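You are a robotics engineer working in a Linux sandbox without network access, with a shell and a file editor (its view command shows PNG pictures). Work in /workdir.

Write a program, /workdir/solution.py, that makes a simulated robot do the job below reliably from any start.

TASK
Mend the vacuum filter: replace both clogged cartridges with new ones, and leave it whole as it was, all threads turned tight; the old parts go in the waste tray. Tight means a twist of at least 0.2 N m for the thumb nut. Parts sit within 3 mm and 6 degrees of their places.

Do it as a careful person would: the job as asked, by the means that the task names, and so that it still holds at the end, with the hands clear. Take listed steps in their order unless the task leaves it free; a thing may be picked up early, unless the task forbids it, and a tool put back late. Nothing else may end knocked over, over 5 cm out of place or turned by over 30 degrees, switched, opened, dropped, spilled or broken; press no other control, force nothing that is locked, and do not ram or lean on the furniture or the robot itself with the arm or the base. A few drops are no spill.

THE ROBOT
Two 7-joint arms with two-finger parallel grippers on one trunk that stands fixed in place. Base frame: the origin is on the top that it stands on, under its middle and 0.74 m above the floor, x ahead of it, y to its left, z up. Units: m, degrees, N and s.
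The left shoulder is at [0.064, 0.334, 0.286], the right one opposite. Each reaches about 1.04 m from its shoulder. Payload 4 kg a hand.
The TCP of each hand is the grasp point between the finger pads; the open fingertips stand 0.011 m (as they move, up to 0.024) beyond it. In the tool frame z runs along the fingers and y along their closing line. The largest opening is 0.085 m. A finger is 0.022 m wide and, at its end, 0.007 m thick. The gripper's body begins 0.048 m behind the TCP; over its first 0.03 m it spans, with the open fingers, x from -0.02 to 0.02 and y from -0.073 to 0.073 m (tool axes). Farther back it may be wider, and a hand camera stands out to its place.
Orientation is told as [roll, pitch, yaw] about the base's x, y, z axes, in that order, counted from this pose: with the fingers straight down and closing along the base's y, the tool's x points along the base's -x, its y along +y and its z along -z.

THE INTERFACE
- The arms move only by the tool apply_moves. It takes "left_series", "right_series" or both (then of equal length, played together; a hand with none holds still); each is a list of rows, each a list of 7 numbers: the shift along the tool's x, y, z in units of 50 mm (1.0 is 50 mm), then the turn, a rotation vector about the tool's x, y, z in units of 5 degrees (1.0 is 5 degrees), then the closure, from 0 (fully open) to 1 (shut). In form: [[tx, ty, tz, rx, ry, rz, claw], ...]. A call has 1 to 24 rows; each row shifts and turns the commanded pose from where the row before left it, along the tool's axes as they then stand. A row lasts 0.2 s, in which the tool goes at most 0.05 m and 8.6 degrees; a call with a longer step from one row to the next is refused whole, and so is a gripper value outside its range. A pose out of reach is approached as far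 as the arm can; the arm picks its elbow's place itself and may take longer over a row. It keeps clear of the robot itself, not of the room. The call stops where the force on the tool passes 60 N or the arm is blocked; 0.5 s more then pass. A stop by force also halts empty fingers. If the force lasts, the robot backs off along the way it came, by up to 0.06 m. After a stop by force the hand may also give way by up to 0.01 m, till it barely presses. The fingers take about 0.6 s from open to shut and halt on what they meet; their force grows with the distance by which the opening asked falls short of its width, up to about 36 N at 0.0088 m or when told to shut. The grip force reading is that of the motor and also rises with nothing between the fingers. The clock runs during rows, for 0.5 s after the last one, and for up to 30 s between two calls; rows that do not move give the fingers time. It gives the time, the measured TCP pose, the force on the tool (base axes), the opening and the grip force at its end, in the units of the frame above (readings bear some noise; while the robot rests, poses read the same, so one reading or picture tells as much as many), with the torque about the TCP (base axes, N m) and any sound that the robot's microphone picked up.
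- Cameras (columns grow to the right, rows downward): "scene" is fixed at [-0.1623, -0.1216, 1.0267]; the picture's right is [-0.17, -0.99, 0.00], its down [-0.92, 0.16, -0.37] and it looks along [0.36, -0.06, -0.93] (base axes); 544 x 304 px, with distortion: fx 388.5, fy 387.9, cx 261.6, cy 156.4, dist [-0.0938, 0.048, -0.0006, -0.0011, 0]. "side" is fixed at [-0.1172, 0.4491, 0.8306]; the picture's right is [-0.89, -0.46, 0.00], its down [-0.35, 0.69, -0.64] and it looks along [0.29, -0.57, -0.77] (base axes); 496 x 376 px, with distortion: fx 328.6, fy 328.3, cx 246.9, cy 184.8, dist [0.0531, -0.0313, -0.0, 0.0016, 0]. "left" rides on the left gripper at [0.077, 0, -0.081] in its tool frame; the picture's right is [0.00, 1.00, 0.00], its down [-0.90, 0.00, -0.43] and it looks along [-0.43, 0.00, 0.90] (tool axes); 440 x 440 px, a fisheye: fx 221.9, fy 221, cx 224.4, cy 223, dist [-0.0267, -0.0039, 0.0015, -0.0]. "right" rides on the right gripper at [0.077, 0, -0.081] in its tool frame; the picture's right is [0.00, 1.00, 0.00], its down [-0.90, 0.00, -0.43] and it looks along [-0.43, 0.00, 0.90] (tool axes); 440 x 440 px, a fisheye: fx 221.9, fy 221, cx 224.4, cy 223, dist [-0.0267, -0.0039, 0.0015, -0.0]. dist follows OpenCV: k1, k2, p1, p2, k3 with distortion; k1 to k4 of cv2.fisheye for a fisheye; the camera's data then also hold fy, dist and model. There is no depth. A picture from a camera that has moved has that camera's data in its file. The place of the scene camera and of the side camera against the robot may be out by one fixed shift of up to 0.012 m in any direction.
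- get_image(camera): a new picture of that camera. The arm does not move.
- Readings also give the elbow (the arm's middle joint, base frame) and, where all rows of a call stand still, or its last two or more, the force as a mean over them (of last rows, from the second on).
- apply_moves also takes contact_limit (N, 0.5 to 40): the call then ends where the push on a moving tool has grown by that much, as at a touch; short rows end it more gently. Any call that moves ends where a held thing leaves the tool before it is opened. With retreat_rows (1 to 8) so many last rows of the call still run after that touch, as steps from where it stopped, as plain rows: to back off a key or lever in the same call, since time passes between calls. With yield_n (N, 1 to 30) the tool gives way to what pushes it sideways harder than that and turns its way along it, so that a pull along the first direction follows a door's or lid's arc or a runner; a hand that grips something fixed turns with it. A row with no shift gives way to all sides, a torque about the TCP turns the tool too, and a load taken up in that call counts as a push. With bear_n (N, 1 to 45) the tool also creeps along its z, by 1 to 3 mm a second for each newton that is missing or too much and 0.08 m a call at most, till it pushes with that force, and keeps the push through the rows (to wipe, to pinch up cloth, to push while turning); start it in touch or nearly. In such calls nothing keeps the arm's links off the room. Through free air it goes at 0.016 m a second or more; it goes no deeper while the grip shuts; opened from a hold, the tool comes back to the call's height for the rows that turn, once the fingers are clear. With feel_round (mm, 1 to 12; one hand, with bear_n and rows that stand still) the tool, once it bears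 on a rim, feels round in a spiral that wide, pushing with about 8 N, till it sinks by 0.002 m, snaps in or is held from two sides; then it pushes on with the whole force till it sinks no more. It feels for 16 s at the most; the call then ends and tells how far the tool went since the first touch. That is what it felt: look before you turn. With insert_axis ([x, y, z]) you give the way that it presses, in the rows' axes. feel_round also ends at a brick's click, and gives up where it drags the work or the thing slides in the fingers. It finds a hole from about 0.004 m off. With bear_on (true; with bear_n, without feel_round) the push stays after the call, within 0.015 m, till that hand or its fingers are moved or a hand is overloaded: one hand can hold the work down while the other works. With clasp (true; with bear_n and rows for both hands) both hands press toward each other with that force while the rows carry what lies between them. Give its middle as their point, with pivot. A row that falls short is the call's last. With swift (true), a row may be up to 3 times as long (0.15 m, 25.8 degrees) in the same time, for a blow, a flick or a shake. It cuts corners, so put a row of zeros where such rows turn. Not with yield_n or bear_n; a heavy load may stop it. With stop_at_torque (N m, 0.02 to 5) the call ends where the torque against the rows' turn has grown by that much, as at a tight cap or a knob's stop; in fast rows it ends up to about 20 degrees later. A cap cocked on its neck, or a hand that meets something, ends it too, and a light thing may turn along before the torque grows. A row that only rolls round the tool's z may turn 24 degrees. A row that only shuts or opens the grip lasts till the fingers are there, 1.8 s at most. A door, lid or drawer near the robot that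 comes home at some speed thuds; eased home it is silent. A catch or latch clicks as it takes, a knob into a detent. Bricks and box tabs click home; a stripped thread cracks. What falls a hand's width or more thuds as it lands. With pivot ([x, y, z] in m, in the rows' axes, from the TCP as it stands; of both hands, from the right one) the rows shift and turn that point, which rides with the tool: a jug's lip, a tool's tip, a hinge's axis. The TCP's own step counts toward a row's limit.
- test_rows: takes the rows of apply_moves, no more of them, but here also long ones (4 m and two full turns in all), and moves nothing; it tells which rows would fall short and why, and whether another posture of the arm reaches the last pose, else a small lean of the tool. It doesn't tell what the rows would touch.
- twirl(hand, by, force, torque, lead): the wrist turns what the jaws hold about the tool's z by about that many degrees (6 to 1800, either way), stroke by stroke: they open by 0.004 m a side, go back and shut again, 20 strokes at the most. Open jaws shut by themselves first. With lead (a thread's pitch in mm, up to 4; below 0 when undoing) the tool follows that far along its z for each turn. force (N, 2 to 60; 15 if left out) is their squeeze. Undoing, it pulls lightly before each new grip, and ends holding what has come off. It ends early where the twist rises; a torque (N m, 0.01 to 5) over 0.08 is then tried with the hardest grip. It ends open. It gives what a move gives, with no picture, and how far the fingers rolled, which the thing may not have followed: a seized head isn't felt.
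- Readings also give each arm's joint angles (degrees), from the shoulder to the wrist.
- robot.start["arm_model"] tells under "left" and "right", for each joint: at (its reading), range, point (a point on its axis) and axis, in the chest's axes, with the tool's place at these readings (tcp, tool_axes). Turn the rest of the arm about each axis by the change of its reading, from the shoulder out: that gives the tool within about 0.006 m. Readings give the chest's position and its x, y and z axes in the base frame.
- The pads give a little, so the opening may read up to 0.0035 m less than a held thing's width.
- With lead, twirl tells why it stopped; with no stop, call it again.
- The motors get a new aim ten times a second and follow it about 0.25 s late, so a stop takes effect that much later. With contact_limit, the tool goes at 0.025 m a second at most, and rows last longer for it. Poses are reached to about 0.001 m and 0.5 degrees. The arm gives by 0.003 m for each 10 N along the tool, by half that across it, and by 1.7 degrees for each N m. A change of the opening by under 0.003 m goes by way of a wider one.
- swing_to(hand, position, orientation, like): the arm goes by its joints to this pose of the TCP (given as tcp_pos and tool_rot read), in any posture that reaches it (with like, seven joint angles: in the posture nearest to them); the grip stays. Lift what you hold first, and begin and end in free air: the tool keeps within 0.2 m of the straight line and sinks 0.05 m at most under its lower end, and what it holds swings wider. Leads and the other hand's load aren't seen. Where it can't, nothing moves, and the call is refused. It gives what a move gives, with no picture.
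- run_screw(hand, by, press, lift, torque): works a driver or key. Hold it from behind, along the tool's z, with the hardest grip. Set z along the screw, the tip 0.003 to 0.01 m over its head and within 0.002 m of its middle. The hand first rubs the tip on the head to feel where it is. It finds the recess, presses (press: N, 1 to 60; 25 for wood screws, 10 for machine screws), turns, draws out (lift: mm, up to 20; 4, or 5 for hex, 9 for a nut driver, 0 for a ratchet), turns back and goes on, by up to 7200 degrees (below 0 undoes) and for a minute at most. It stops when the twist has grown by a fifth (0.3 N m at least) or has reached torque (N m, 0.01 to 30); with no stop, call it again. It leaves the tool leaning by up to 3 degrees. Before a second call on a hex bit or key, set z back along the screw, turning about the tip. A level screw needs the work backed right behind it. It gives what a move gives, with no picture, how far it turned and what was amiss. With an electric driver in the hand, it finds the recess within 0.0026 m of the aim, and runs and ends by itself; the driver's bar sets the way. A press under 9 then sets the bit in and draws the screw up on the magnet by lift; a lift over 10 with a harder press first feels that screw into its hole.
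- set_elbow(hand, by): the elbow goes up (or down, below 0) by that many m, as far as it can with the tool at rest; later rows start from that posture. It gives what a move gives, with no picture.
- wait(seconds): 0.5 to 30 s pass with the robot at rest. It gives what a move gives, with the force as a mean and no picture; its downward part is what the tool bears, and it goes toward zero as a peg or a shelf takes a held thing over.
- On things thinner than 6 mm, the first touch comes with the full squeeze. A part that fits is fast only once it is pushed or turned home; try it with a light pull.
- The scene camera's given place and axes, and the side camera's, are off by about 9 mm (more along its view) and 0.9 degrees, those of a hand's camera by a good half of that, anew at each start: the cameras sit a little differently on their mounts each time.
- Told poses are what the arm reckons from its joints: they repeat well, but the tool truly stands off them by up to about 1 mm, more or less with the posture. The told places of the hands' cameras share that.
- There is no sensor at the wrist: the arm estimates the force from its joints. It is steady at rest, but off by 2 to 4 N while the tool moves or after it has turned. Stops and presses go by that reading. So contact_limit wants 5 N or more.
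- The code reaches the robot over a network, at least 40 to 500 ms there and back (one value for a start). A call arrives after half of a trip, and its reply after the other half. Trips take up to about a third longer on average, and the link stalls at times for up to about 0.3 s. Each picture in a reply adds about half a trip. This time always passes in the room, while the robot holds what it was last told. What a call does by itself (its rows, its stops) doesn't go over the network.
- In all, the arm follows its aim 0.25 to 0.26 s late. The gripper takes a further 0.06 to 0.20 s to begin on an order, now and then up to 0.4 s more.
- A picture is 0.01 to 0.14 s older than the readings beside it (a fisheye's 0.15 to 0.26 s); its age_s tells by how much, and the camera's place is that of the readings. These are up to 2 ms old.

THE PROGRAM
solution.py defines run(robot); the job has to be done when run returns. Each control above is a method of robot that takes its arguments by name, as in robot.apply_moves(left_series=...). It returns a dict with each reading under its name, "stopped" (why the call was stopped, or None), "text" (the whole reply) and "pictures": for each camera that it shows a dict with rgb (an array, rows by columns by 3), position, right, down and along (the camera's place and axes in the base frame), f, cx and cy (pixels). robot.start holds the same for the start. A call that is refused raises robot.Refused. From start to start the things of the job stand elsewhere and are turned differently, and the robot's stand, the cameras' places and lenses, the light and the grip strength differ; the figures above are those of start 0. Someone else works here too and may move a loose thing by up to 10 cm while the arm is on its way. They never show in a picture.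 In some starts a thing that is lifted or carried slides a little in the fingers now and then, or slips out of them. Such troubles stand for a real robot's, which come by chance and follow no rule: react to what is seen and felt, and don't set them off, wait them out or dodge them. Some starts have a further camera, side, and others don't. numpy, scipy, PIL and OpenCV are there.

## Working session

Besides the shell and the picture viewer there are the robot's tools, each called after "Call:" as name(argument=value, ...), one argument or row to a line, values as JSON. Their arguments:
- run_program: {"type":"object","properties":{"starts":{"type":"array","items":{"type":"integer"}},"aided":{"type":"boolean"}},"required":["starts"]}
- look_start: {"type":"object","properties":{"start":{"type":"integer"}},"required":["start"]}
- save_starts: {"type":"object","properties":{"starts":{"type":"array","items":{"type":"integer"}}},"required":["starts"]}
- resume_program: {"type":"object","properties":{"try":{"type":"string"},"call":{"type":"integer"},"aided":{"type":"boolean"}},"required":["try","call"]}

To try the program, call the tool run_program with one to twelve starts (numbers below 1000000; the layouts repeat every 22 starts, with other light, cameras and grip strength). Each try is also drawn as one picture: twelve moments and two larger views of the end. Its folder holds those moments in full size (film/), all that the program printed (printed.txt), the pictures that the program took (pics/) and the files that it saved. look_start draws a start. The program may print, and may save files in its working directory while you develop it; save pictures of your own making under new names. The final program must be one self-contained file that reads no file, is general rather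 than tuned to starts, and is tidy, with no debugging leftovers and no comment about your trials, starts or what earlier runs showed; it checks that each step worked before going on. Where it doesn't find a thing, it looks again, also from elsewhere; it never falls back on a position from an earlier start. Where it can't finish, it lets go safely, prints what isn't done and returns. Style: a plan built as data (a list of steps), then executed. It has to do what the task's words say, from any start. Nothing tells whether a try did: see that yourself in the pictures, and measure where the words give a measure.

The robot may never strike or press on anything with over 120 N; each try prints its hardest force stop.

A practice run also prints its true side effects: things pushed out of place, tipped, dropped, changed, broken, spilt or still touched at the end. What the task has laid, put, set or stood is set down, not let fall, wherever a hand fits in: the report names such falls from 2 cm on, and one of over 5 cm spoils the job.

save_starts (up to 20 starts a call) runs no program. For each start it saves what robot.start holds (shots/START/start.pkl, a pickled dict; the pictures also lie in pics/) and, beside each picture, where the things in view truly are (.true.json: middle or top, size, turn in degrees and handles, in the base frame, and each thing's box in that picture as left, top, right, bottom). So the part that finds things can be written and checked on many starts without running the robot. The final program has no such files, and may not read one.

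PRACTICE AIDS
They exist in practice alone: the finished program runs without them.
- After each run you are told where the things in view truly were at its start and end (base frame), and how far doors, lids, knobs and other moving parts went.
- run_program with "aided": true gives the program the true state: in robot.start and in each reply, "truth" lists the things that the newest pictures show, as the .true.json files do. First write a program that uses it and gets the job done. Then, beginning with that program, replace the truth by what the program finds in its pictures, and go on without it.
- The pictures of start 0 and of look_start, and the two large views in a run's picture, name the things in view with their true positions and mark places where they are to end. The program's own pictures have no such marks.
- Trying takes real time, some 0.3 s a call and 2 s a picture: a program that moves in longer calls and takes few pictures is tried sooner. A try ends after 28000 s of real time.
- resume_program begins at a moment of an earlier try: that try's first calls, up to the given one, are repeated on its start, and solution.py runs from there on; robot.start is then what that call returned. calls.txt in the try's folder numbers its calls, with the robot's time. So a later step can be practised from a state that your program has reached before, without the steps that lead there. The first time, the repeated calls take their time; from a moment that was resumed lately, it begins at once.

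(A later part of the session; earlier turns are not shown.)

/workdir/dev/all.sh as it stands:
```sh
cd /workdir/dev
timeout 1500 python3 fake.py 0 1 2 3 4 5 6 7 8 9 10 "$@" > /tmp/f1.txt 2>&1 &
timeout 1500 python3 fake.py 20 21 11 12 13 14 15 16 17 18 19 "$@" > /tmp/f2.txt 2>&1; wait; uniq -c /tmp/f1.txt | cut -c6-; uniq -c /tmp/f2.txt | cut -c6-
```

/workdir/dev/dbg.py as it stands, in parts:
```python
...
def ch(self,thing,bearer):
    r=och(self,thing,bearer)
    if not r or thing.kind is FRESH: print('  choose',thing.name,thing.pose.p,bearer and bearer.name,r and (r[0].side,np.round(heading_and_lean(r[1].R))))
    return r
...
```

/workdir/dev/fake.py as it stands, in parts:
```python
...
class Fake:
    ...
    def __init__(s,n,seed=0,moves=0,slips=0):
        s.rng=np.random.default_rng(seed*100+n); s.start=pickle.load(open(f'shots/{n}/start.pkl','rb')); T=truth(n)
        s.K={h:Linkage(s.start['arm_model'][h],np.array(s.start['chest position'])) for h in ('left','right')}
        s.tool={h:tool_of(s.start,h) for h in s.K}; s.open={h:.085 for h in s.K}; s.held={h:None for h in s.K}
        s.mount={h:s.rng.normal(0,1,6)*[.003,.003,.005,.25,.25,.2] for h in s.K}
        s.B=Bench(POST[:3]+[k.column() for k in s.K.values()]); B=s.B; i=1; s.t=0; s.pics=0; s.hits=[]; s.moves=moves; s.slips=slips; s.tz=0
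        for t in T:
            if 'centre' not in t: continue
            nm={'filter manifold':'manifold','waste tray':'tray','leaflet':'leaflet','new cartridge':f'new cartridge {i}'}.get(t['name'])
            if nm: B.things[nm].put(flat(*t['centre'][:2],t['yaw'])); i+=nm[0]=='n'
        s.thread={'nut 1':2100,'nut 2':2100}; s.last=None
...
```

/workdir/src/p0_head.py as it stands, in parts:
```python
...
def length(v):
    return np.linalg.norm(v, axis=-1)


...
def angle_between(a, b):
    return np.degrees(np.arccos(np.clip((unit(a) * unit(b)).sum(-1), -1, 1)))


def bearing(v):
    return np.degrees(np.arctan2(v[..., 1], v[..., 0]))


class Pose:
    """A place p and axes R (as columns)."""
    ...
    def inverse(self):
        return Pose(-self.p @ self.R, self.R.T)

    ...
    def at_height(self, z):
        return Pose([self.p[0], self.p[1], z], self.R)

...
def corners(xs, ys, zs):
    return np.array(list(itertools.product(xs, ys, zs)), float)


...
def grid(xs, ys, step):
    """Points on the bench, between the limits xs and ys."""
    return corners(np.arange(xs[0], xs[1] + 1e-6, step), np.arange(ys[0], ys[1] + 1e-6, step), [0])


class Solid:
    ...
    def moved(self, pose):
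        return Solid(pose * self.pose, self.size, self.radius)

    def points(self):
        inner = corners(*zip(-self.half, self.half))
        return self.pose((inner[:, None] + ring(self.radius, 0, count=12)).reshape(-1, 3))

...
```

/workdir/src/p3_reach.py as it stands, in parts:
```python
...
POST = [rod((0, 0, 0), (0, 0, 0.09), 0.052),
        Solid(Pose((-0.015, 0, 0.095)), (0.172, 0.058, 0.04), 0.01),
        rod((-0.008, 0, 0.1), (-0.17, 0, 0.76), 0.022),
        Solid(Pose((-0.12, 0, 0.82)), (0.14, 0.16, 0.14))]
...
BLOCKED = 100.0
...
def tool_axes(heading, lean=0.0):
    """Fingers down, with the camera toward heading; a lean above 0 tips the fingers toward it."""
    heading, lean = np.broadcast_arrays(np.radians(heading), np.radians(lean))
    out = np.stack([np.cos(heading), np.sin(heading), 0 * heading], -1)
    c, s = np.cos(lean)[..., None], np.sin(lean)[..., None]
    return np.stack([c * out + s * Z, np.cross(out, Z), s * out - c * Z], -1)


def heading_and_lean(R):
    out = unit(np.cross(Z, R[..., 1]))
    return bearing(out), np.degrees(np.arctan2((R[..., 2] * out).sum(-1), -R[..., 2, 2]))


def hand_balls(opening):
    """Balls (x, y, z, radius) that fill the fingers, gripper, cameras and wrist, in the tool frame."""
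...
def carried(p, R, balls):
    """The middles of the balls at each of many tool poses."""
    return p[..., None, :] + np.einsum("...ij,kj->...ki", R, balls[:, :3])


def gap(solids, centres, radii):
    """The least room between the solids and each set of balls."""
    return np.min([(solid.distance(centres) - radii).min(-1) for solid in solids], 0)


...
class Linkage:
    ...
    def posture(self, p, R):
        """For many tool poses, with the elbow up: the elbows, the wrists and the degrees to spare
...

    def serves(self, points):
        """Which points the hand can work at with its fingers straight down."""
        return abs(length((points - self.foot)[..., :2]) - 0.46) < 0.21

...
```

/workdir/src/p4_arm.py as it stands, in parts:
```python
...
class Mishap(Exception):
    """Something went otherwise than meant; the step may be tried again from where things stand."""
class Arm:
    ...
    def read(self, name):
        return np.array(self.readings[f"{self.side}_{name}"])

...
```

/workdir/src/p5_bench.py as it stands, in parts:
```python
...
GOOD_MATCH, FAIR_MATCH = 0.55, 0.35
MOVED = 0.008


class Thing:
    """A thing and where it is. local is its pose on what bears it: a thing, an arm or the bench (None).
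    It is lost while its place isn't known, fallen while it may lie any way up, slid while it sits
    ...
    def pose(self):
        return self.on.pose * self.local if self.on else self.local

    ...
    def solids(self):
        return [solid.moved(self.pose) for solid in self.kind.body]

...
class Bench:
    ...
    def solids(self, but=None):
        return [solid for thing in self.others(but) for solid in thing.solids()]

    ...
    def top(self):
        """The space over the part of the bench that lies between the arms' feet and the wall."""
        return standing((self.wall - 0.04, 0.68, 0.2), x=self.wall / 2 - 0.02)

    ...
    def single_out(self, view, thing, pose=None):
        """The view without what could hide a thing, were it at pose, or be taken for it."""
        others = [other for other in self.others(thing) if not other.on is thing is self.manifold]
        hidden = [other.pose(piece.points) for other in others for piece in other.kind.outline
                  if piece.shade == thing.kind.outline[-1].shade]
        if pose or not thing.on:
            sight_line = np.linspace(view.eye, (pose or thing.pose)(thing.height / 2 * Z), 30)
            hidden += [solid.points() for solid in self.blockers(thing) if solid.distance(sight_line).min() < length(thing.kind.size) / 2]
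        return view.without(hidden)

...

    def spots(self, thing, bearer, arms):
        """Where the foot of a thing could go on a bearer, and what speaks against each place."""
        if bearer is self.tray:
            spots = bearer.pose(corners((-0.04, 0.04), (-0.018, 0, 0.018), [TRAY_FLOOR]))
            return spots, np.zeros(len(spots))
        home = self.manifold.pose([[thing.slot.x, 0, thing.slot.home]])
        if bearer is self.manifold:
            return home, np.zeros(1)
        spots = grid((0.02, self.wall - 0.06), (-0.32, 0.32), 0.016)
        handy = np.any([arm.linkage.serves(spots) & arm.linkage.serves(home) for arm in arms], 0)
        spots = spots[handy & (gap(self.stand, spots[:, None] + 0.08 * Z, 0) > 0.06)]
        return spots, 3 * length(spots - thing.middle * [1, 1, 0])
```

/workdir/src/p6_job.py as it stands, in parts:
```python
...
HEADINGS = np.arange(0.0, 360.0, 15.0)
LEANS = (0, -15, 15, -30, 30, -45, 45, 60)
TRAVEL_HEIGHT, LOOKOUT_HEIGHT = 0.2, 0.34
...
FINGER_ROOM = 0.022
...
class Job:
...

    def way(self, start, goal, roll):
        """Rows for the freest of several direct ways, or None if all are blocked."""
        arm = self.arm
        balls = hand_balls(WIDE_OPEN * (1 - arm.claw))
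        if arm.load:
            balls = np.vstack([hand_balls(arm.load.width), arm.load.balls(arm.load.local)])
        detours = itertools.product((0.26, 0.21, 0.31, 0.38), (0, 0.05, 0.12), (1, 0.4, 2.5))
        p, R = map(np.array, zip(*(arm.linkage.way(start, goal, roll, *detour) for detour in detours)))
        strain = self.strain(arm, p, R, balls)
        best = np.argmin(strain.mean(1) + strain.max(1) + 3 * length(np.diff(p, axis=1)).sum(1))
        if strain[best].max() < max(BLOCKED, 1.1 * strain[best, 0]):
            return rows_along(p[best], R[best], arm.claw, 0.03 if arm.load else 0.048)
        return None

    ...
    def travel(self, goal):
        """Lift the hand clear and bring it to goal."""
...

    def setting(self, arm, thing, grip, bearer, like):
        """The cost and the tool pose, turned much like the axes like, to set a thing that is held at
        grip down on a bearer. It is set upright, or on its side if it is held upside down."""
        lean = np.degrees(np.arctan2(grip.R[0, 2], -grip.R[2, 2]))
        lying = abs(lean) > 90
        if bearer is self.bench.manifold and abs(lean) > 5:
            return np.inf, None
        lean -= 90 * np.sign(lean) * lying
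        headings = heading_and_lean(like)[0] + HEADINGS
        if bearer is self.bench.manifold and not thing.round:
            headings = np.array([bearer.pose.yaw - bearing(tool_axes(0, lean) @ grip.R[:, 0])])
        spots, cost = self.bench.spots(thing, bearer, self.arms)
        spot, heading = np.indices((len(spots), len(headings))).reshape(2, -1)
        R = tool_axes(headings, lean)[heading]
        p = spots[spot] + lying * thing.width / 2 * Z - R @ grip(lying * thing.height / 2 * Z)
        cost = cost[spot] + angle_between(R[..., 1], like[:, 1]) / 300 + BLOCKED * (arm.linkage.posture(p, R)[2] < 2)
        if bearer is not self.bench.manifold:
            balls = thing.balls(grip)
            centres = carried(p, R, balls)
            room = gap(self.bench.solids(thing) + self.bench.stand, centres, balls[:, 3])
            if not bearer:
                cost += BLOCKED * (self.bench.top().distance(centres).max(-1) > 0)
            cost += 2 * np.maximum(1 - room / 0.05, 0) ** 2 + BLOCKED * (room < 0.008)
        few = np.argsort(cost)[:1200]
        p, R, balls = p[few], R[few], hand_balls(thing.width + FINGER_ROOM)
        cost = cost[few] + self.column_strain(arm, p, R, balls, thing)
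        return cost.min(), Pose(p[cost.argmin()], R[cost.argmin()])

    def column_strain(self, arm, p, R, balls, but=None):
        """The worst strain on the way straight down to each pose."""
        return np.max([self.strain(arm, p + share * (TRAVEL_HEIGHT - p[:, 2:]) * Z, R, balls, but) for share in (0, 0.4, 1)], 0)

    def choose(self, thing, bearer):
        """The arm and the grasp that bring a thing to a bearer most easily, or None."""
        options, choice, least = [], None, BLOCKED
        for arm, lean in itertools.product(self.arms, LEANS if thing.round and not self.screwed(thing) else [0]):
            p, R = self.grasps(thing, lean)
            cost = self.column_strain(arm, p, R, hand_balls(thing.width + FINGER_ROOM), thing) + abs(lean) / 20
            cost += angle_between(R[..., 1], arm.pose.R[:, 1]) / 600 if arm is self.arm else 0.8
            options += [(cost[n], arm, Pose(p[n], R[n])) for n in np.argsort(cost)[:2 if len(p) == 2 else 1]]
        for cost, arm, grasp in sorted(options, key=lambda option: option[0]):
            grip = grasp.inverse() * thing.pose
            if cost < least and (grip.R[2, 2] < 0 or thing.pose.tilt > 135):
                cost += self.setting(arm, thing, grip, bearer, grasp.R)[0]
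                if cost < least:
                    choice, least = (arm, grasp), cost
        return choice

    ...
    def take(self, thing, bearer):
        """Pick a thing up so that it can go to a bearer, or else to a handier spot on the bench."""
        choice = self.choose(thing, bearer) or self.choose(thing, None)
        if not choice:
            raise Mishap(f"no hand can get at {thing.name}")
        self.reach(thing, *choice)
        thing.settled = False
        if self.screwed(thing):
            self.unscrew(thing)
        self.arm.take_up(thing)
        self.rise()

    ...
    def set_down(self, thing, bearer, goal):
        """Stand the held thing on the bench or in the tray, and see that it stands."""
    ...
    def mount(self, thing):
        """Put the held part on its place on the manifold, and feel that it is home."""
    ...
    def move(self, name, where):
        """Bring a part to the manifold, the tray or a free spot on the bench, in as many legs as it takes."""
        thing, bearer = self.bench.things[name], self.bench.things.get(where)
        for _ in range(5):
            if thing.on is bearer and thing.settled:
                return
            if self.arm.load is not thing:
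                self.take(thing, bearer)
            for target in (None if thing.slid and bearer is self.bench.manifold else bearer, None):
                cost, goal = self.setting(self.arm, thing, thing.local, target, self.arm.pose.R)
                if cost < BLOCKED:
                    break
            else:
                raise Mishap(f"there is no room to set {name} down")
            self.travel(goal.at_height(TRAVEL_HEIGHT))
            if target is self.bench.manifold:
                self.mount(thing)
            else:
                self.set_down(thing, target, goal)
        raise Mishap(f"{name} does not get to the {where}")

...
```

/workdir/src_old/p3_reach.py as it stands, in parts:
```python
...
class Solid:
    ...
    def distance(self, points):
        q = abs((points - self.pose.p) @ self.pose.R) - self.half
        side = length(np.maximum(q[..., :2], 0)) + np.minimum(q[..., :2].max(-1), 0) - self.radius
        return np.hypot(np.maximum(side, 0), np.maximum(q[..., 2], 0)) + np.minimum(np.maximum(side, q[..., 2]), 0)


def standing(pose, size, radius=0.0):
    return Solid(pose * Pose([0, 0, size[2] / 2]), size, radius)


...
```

```bash
cd /workdir && python3 - <<'E'
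s=open('dev/fake.py').read()
s=s.replace("            if 'centre' not in t: continue\n","            t.setdefault('centre',t.get('top'))\n")
open('dev/fake.py','w').write(s)
s=open('src/p5_bench.py').read()
a=s.index('    def spots(')
s=s[:a]+'''    def places(self, thing, bearer):
        """Where the foot of a thing could go on a bearer."""
        if bearer is self.manifold:
            return Places(bearer, bearer.pose([[thing.slot.x, 0, thing.slot.home]]), np.zeros(1))
        if bearer is self.tray:
            return Places(bearer, bearer.pose(corners((-0.04, 0.04), (-0.018, 0, 0.018), [TRAY_FLOOR])), np.zeros(6))
        spots = grid((0.02, self.wall - 0.06), (-0.32, 0.32), 0.016)
        taken = self.stand + self.solids(thing) + [standing(TRAY.size).moved(self.tray.pose)]
        spots = spots[gap(taken, spots[:, None] + 0.01 * Z, 0) > thing.width / 2 + 0.008]
        return Places(None, spots, 3 * length(spots - thing.middle * [1, 1, 0]))


'''
s=s.replace('''MOVED = 0.008
''','''MOVED = 0.008

# Spots on a bearer (None for the bench), and what speaks against each.
Places = namedtuple("Places", "bearer spots cost")
''')
s=s.replace('''        if pose or not thing.on:
''','''        if isinstance(thing.on, Arm):
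            hidden += [solid.points() for solid in POST[:3]]
        elif pose or not thing.on:
''')
open('src/p5_bench.py','w').write(s)
s=open('src/p3_reach.py').read()
a=s.index('    def serves('); b=s.index('    def way(')
open('src/p3_reach.py','w').write(s[:a]+s[b:])
s=open('src/p6_job.py').read()
a=s.index('    def setting('); b=s.index('    def column_strain(')
s=s[:a]+'''    def setting(self, arm, thing, grip, places, like):
        """The cost and the tool pose, turned much like the axes like, to set a thing that is held at
        grip down on one of the places. It is set upright, or on its side if it is held upside down."""
        bench, mounting = self.bench, places.bearer is self.bench.manifold
        lean = np.degrees(np.arctan2(grip.R[0, 2], -grip.R[2, 2]))
        lying = abs(lean) > 90
        if mounting and abs(lean) > 5:
            return np.inf, None
        lean -= 90 * np.sign(lean) * lying
        headings = heading_and_lean(like)[0] + HEADINGS
        if mounting and not thing.round:
            headings = np.array([bench.manifold.pose.yaw - bearing(tool_axes(0, lean) @ grip.R[:, 0])])
        spot, heading = np.indices((len(places.spots), len(headings))).reshape(2, -1)
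        R = tool_axes(headings, lean)[heading]
        p = places.spots[spot] + lying * thing.width / 2 * Z - R @ grip(lying * thing.height / 2 * Z)
        cost = places.cost[spot] + angle_between(R[..., 1], like[:, 1]) / 300 + BLOCKED * (arm.linkage.posture(p, R)[2] < 2)
        if not mounting:
            balls = thing.balls(grip)
            centres = carried(p, R, balls)
            room = gap(bench.solids(thing) + bench.stand, centres, balls[:, 3])
            cost += 2 * np.maximum(1 - room / 0.05, 0) ** 2 + BLOCKED * (room < 0.008)
            if not places.bearer:
                cost += BLOCKED * (bench.top().distance(centres).max(-1) > 0)
        few = np.argsort(cost)[:1200]
        p, R, balls = p[few], R[few], hand_balls(thing.width + FINGER_ROOM)
        cost = cost[few] + self.column_strain(arm, p, R, balls, thing)
        return cost.min(), Pose(p[cost.argmin()], R[cost.argmin()])

    def stopovers(self, thing, places):
        """Spots on the bench from which the best suited hand can bring a thing on to the places."""
        free = self.bench.places(thing, None)
        if not places.bearer:
            return free
        hold, options = max(thing.height / 2 + 0.017, 0.028) * Z, []
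        for arm, lean, heading in itertools.product(self.arms, LEANS if thing.round else [0], [0] if thing.round else [0, 180]):
            grip = Pose(hold, tool_axes(heading, lean)).inverse()
            options.append((self.setting(arm, thing, grip, places, arm.pose.R)[0] + abs(lean) / 20, arm, lean))
        _, arm, lean = min(options, key=lambda option: option[0])
        p, balls = free.spots + hold, hand_balls(thing.width + FINGER_ROOM)
        strains = [self.column_strain(arm, p, tool_axes(np.full(len(p), heading), lean), balls, thing) for heading in HEADINGS[::3]]
        return free._replace(cost=free.cost + np.min(strains, 0))

'''+s[b:]
s=s.replace('''    def choose(self, thing, bearer):
        """The arm and the grasp that bring a thing to a bearer most easily, or None."""''','''    def choose(self, thing, places):
        """The arm and the grasp that bring a thing to one of the places most easily, or None."""''').replace("self.setting(arm, thing, grip, bearer, grasp.R)","self.setting(arm, thing, grip, places, grasp.R)")
s=s.replace('''        choice = self.choose(thing, bearer) or self.choose(thing, None)
''','''        places = self.bench.places(thing, bearer)
        choice = self.choose(thing, places) or self.choose(thing, self.stopovers(thing, places))
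''')
a=s.index('            for target in (None'); b=s.index('        raise Mishap(f"{name} does not get')
s=s[:a]+'''            places = self.bench.places(thing, bearer)
            cost, goal = self.setting(self.arm, thing, thing.local, places, self.arm.pose.R)
            if cost >= BLOCKED or (thing.slid and bearer is self.bench.manifold):
                places = self.stopovers(thing, places)
                cost, goal = self.setting(self.arm, thing, thing.local, places, self.arm.pose.R)
            if cost >= BLOCKED:
                raise Mishap(f"there is no room to set {name} down")
            self.travel(goal.at_height(TRAVEL_HEIGHT))
            if places.bearer is self.bench.manifold:
                self.mount(thing)
            else:
                self.set_down(thing, places.bearer, goal)
'''+s[b:]
open('src/p6_job.py','w').write(s)
s=open('dev/dbg.py').read().replace("bearer and bearer.name","bearer.bearer and bearer.bearer.name").replace("if not r or thing.kind is FRESH","if not r"); open('dev/dbg.py','w').write(s)
E
sed -i 's/uniq -c \/tmp\/f\([12]\).txt | cut/grep -v tight \/tmp\/f\1.txt | uniq -c | cut/g' dev/all.sh; bash dev/all.sh
```

```text
 1 fit the second new cartridge: new cartridge 2 is not where it was
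 1 0 OK r0 r1 r0 r3 r1 r1 r0 l3 l4 l4 r4 r4 r4 r4 r4 l9 l12 l5 l5 r5 l5 l5 l4 l4 l1  sim 1411 cpu 52 []
 1 1 OK r0 r1 r0 r3 r0 r0 r0 l3 l4 r4 r4 r4 r4 r4 r4 l5 r9 r5 l5 r5 l5 r5 r4 r4 r1  sim 1362 cpu 58 []
 1 2 OK r0 r1 r0 r3 r0 r0 r0 l3 l4 r4 l4 l4 r4 r4 r4 l5 r9 l5 r5 l5 l5 r5 r4 r4 r1  sim 1395 cpu 53 []
 1 3 OK r0 r1 r0 r3 r0 r0 r0 l3 l4 r4 r4 l4 l4 r4 r4 l5 l5 l5 l5 r5 l5 r5 r4 r4 r1  sim 1336 cpu 47 []
 1 4 OK r0 r1 r0 r3 r0 r0 r0 l3 l4 l4 l4 l4 r4 r4 r4 l9 r9 l5 r5 r5 l5 l5 l4 l4 l1  sim 1380 cpu 47 []
 1 5 OK r0 r1 r0 r3 r0 r0 r0 l3 l4 r4 l4 l4 r4 r4 r4 l5 r9 l5 r5 l5 l5 r5 r4 r4 r1  sim 1389 cpu 54 []
 1 6 OK r0 r1 r0 r3 r0 r1 r0 l3 l4 l4 l4 l4 l4 l4 r4 l9 r9 l5 l5 l5 l5 l5 l4 l4 l1  sim 1363 cpu 52 []
 1 unscrew the first thumb nut: new cartridge 2 has been moved
 1 fit the first new cartridge: leaflet has been moved
 1 fit the second new cartridge: new cartridge 2 is not where it was
 1 fit the second new cartridge: new cartridge 2 is nowhere to be seen
 1 7 FAIL r0 r1 r0 r3 r0 r1 r0 l3 l5 l4 l4 l4 l4 r4 r4 r10 l9  sim 737 cpu 47 ['hand-leaflet']
 1 8 OK r0 r1 r0 r3 r0 r0 r0 l3 l4 l4 l4 l4 r4 r4 r4 l5 r9 r5 r5 l5 l5 l5 l4 l4 l1  sim 1322 cpu 51 []
 1 9 OK r0 r1 r0 r3 r0 r0 r0 l3 l4 r4 r4 r4 r4 r4 r4 l5 r9 r5 r5 r5 l5 r5 r4 r4 r1  sim 1337 cpu 48 []
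 1 10 OK r0 r1 r0 r3 r0 r0 r0 l3 l4 r4 r4 r4 r4 r4 r4 l5 l9 r5 l9 r5 l5 r5 r4 r4 r1  sim 1386 cpu 53 []
 2 fit the second new cartridge: the left hand has no free way
 1 20 FAIL r0 r1 r0 r3 r1 r2 r0 l3 l4 r4 r4 r4 r4 r4 r4 l9 l0  sim 710 cpu 49 []
 1 21 OK r0 r1 r0 r3 r0 r0 r0 l3 l4 r4 l4 l4 r4 r4 l4 l5 r9 l5 r5 l5 l5 r5 r4 r4 r1  sim 1375 cpu 52 []
 1 11 OK r0 r1 r0 r3 r0 r0 r0 l3 l4 r4 r4 r4 r4 r4 r4 l5 r9 r5 r5 r5 l5 r5 r4 r4 r1  sim 1333 cpu 58 []
 1 12 OK r0 r1 r0 r3 r0 r0 r0 l3 l4 r4 r4 r4 r4 r4 r4 l5 r9 r5 r5 r5 r5 r5 r4 r4 r1  sim 1313 cpu 53 []
 1 13 OK r0 r1 r0 r3 r0 r0 r0 l3 l4 r4 r4 r4 r4 r4 r4 l5 r9 r5 r5 r5 l5 r5 r4 r4 r1  sim 1333 cpu 46 []
 1 14 FAIL r0 r1 r0 r3 r0 r0 r0 l3 l4 r4 r4 r4 r4 r4 r4 l5 r9 r5 r5 r5 r5 r5 r0  sim 1102 cpu 57 []
 1 15 OK r0 r1 r0 r3 r0 r0 r0 l3 l4 l4 l4 l4 r4 r4 r4 r9 l5 l5 r5 l5 l5 l5 l4 l4 l1  sim 1321 cpu 49 []
 1 16 OK r0 r1 r0 r3 r0 r0 r0 l3 l4 l4 l4 l4 l4 r4 r4 l5 l9 l5 l5 l5 l5 l5 l4 l4 l1  sim 1325 cpu 49 []
 2 fit the second new cartridge: new cartridge 2 is not where it was
 1 17 FAIL r0 r1 r0 r3 r0 r0 r0 l3 l4 l4 r4 r4 r4 r4 r4 l5 l5  sim 677 cpu 43 []
 1 18 OK r0 r1 r0 r3 r0 r0 r0 l3 l4 r4 r4 r4 r4 r4 r4 l5 r9 r5 r5 r5 l5 r5 r4 r4 r1  sim 1338 cpu 50 []
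 1 19 OK r0 r1 r0 r3 r0 r0 r0 l3 l4 r4 r4 r4 r4 r4 r4 l5 r9 r5 r5 r5 l5 r5 r4 r4 r1  sim 1328 cpu 49 []
```

```bash
cd /workdir; ls; ls src dev; wc -l src/*; cat src/p0_head.py src/p1_parts.py
```

```text
dev
pics
runs
shots
solution.py
src
src_old
start0
tab.py
v
dev:
all.sh
base.py
dbg.py
e1.py
e2.py
e3.py
e4.py
e5.py
e6.py
e7.py
e8.py
fake.py
geo.py
lib.py
mounts.pkl
t1.py
t2.py
t3.py
t4.py
t5.py
t6.py
vw.py

src:
p0_head.py
p1_parts.py
p2_vision.py
p3_reach.py
p4_arm.py
p5_bench.py
p6_job.py
p7_plan.py
  135 src/p0_head.py
   58 src/p1_parts.py
  208 src/p2_vision.py
  164 src/p3_reach.py
  114 src/p4_arm.py
  180 src/p5_bench.py
  429 src/p6_job.py
   53 src/p7_plan.py
 1341 total
"""Mend the vacuum filter: renew both cartridges and leave the filter whole and tight.

The hand cameras find each thing by fitting its outline; a small model of the arms and the
bench picks the hand and its way; PLAN, near the end, lists the steps that run() executes.
Lengths are in m and angles in degrees, in the robot's base frame, unless a name says otherwise.
"""
import copy
import itertools
from collections import namedtuple

import cv2
import numpy as np
from scipy.spatial.transform import Rotation

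# ---------------------------------------------------------------- geometry

X, Y, Z = np.eye(3)
FINGERS_DOWN = np.diag([-1.0, 1.0, -1.0])


def unit(v):
    return v / (np.linalg.norm(v, axis=-1, keepdims=True) + 1e-12)


def length(v):
    return np.linalg.norm(v, axis=-1)


def wrap(angle, period=360.0):
    return (angle + period / 2) % period - period / 2


def turn(axis, angle):
    return Rotation.from_rotvec(np.asarray(axis, float) * angle, degrees=True).as_matrix()


def angle_between(a, b):
    return np.degrees(np.arccos(np.clip((unit(a) * unit(b)).sum(-1), -1, 1)))


def bearing(v):
    return np.degrees(np.arctan2(v[..., 1], v[..., 0]))


class Pose:
    """A place p and axes R (as columns)."""

    def __init__(self, p=(0, 0, 0), R=np.eye(3)):
        self.p, self.R = np.array(p, float), np.array(R, float)

    def __call__(self, points):
        return np.asarray(points, float) @ self.R.T + self.p

    def __mul__(self, other):
        return Pose(self(other.p), self.R @ other.R)

    def inverse(self):
        return Pose(-self.p @ self.R, self.R.T)

    def shifted(self, by):
        return Pose(self.p + by, self.R)

    def at_height(self, z):
        return Pose([self.p[0], self.p[1], z], self.R)

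    def nudged(self, step):
        """Shifted by step[:3] and turned about its own place by the rotation vector step[3:]."""
        return Pose(self.p + step[:3], turn(step[3:], 1) @ self.R)

    @property
    def yaw(self):
        return bearing(self.R[:, 0])

    @property
    def tilt(self):
        return angle_between(self.R[:, 2], Z)


def flat(x, y, yaw=0.0, z=0.0):
    return Pose([x, y, z], turn(Z, yaw))


def ring(radius, *heights, x=0.0, count=40):
    a = np.arange(count) * 2 * np.pi / count
    return np.vstack([np.c_[x + radius * np.cos(a), radius * np.sin(a), np.full(count, z)] for z in heights])


def corners(xs, ys, zs):
    return np.array(list(itertools.product(xs, ys, zs)), float)


def slab(long, wide, *heights):
    return corners((-long / 2, long / 2), (-wide / 2, wide / 2), heights)


def grid(xs, ys, step):
    """Points on the bench, between the limits xs and ys."""
    return corners(np.arange(xs[0], xs[1] + 1e-6, step), np.arange(ys[0], ys[1] + 1e-6, step), [0])


class Solid:
    """A box whose upright edges are rounded by radius; so also a cylinder."""

    def __init__(self, pose, size, radius=0.0):
        self.pose, self.size, self.radius = pose, size, radius
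        self.half = np.array(size) / 2 - [radius, radius, 0]

    def moved(self, pose):
        return Solid(pose * self.pose, self.size, self.radius)

    def points(self):
        inner = corners(*zip(-self.half, self.half))
        return self.pose((inner[:, None] + ring(self.radius, 0, count=12)).reshape(-1, 3))

    def distance(self, points):
        x, y, z = np.moveaxis(abs((points - self.pose.p) @ self.pose.R) - self.half, -1, 0)
        side = np.hypot(np.maximum(x, 0), np.maximum(y, 0)) + np.minimum(np.maximum(x, y), 0) - self.radius
        return np.hypot(np.maximum(side, 0), np.maximum(z, 0)) + np.minimum(np.maximum(side, z), 0)


def standing(size, radius=0.0, x=0.0, y=0.0):
    return Solid(Pose([x, y, size[2] / 2]), size, radius)


def rod(a, b, radius):
    a, b = np.array(a, float), np.array(b, float)
    axes = Rotation.align_vectors([b - a], [Z])[0].as_matrix()
    return Solid(Pose((a + b) / 2, axes), (2 * radius, 2 * radius, length(b - a)), radius)


def tip_reach(opening):
    """How far the fingertips stand beyond the TCP: they swing on links as they shut."""
    return 0.011 + 0.0532 * (np.sqrt(1 - ((opening / 2 - 0.0049) / 0.0572) ** 2) - 0.7536)


# ---------------------------------------------------------------- the things

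# A convex piece of a thing's outline: its corner points, and whether it shows as darker, lighter
# or redder than what lies round it, or as a thin dark line. A piece with no shade only hides.
Piece = namedtuple("Piece", "points shade")

# A kind of thing, about the middle of its foot: its size, the solids to keep clear of, its outline,
# and the yaws at which to look for it (only one if it is round).
Kind = namedtuple("Kind", "size body outline yaws")

# A part's place on the manifold: how far along it, the height of the part's foot when it is home,
# and the height from which it has to be lowered straight.
Slot = namedtuple("Slot", "x home entry")


def round_kind(width, height, *outline):
    return Kind((width, width, height), [standing((width, width, height), width / 2)], list(outline), [0])


SEAT, STUD, STUD_TOP, ENDS = 0.042, 0.094, 0.116, (1, -1)
TRAY_FLOOR, PITCH_MM = 0.004, 1.0

NUT = round_kind(0.027, 0.018, Piece(ring(0.0128, 0.006, 0.018), "dark"))
BOWL = round_kind(0.056, 0.068, Piece(ring(0.0283, 0.002), "line"), Piece(ring(0.014, 0.068), "dark"))
CLOGGED = round_kind(0.038, 0.056, Piece(ring(0.019, 0, 0.056), "dark"))
FRESH = round_kind(0.038, 0.056, Piece(ring(0.019, 0, 0.003), "dark"), Piece(ring(0.013, 0.003, 0.053), None),
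                   Piece(ring(0.019, 0.053, 0.056), "dark"))
YOKE = Kind((0.216, 0.028, 0.012), [standing((0.216, 0.028, 0.012))],
            [Piece(slab(0.216, 0.028, 0, 0.012), "red")], range(-180, 0, 5))
MANIFOLD = Kind((0.264, 0.09, STUD_TOP),
                [standing((0.22, 0.09, 0.03)), standing((0.264, 0.016, 0.024))]
                + [standing((0.006, 0.006, STUD_TOP), 0.003, end * STUD) for end in ENDS]
                + [standing((0.016, 0.016, 0.05), 0.008, end * SEAT) for end in ENDS],
                [Piece(slab(0.22, 0.09, 0.03), "light")]
                + [Piece(ring(0.024, 0.03, 0.035, x=end * SEAT), "dark") for end in ENDS]
                + [Piece(ring(0.003, 0.03, STUD_TOP, x=end * STUD, count=8), None) for end in ENDS], range(-180, 0, 5))
TRAY = Kind((0.16, 0.12, 0.03),
            [standing((0.006, 0.12, 0.03), x=end * 0.077) for end in ENDS]
            + [standing((0.16, 0.006, 0.03), y=end * 0.057) for end in ENDS],
            [Piece(Solid(Pose(0.03 * Z), (0.16, 0.12, 0), 0.01).points(), "light")], range(-180, 0, 5))
LEAFLET = Kind((0.42, 0.193, 0.265),
               [standing((0.42, 0.193, 0.006)), Solid(Pose([0, -0.021, 0.135], turn(X, -30)), (0.42, 0.01, 0.3))],
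               [Piece(np.array([[x, *edge] for x in (-0.21, 0.21) for edge in ((-0.0965, 0.005), (0.054, 0.265))]), "light")],
               range(-135, -44, 3))

NUT_SLOTS = [Slot(end * STUD, 0.11, STUD_TOP) for end in ENDS]
BOWL_SLOTS = [Slot(end * SEAT, 0.03, 0.091) for end in ENDS]
CARTRIDGE_SLOTS = [Slot(end * SEAT, 0.035, 0.053) for end in ENDS]
INVENTORY = {
    "manifold": (MANIFOLD, None), "leaflet": (LEAFLET, None), "tray": (TRAY, None),
    "yoke": (YOKE, Slot(0.0, 0.098, STUD_TOP)),
    **{f"{name} {n}": (kind, slot)
       for name, kind, slots in [("nut", NUT, NUT_SLOTS), ("bowl", BOWL, BOWL_SLOTS),
                                 ("old cartridge", CLOGGED, CARTRIDGE_SLOTS), ("new cartridge", FRESH, CARTRIDGE_SLOTS)]
       for n, slot in enumerate(slots, 1)},
}
```

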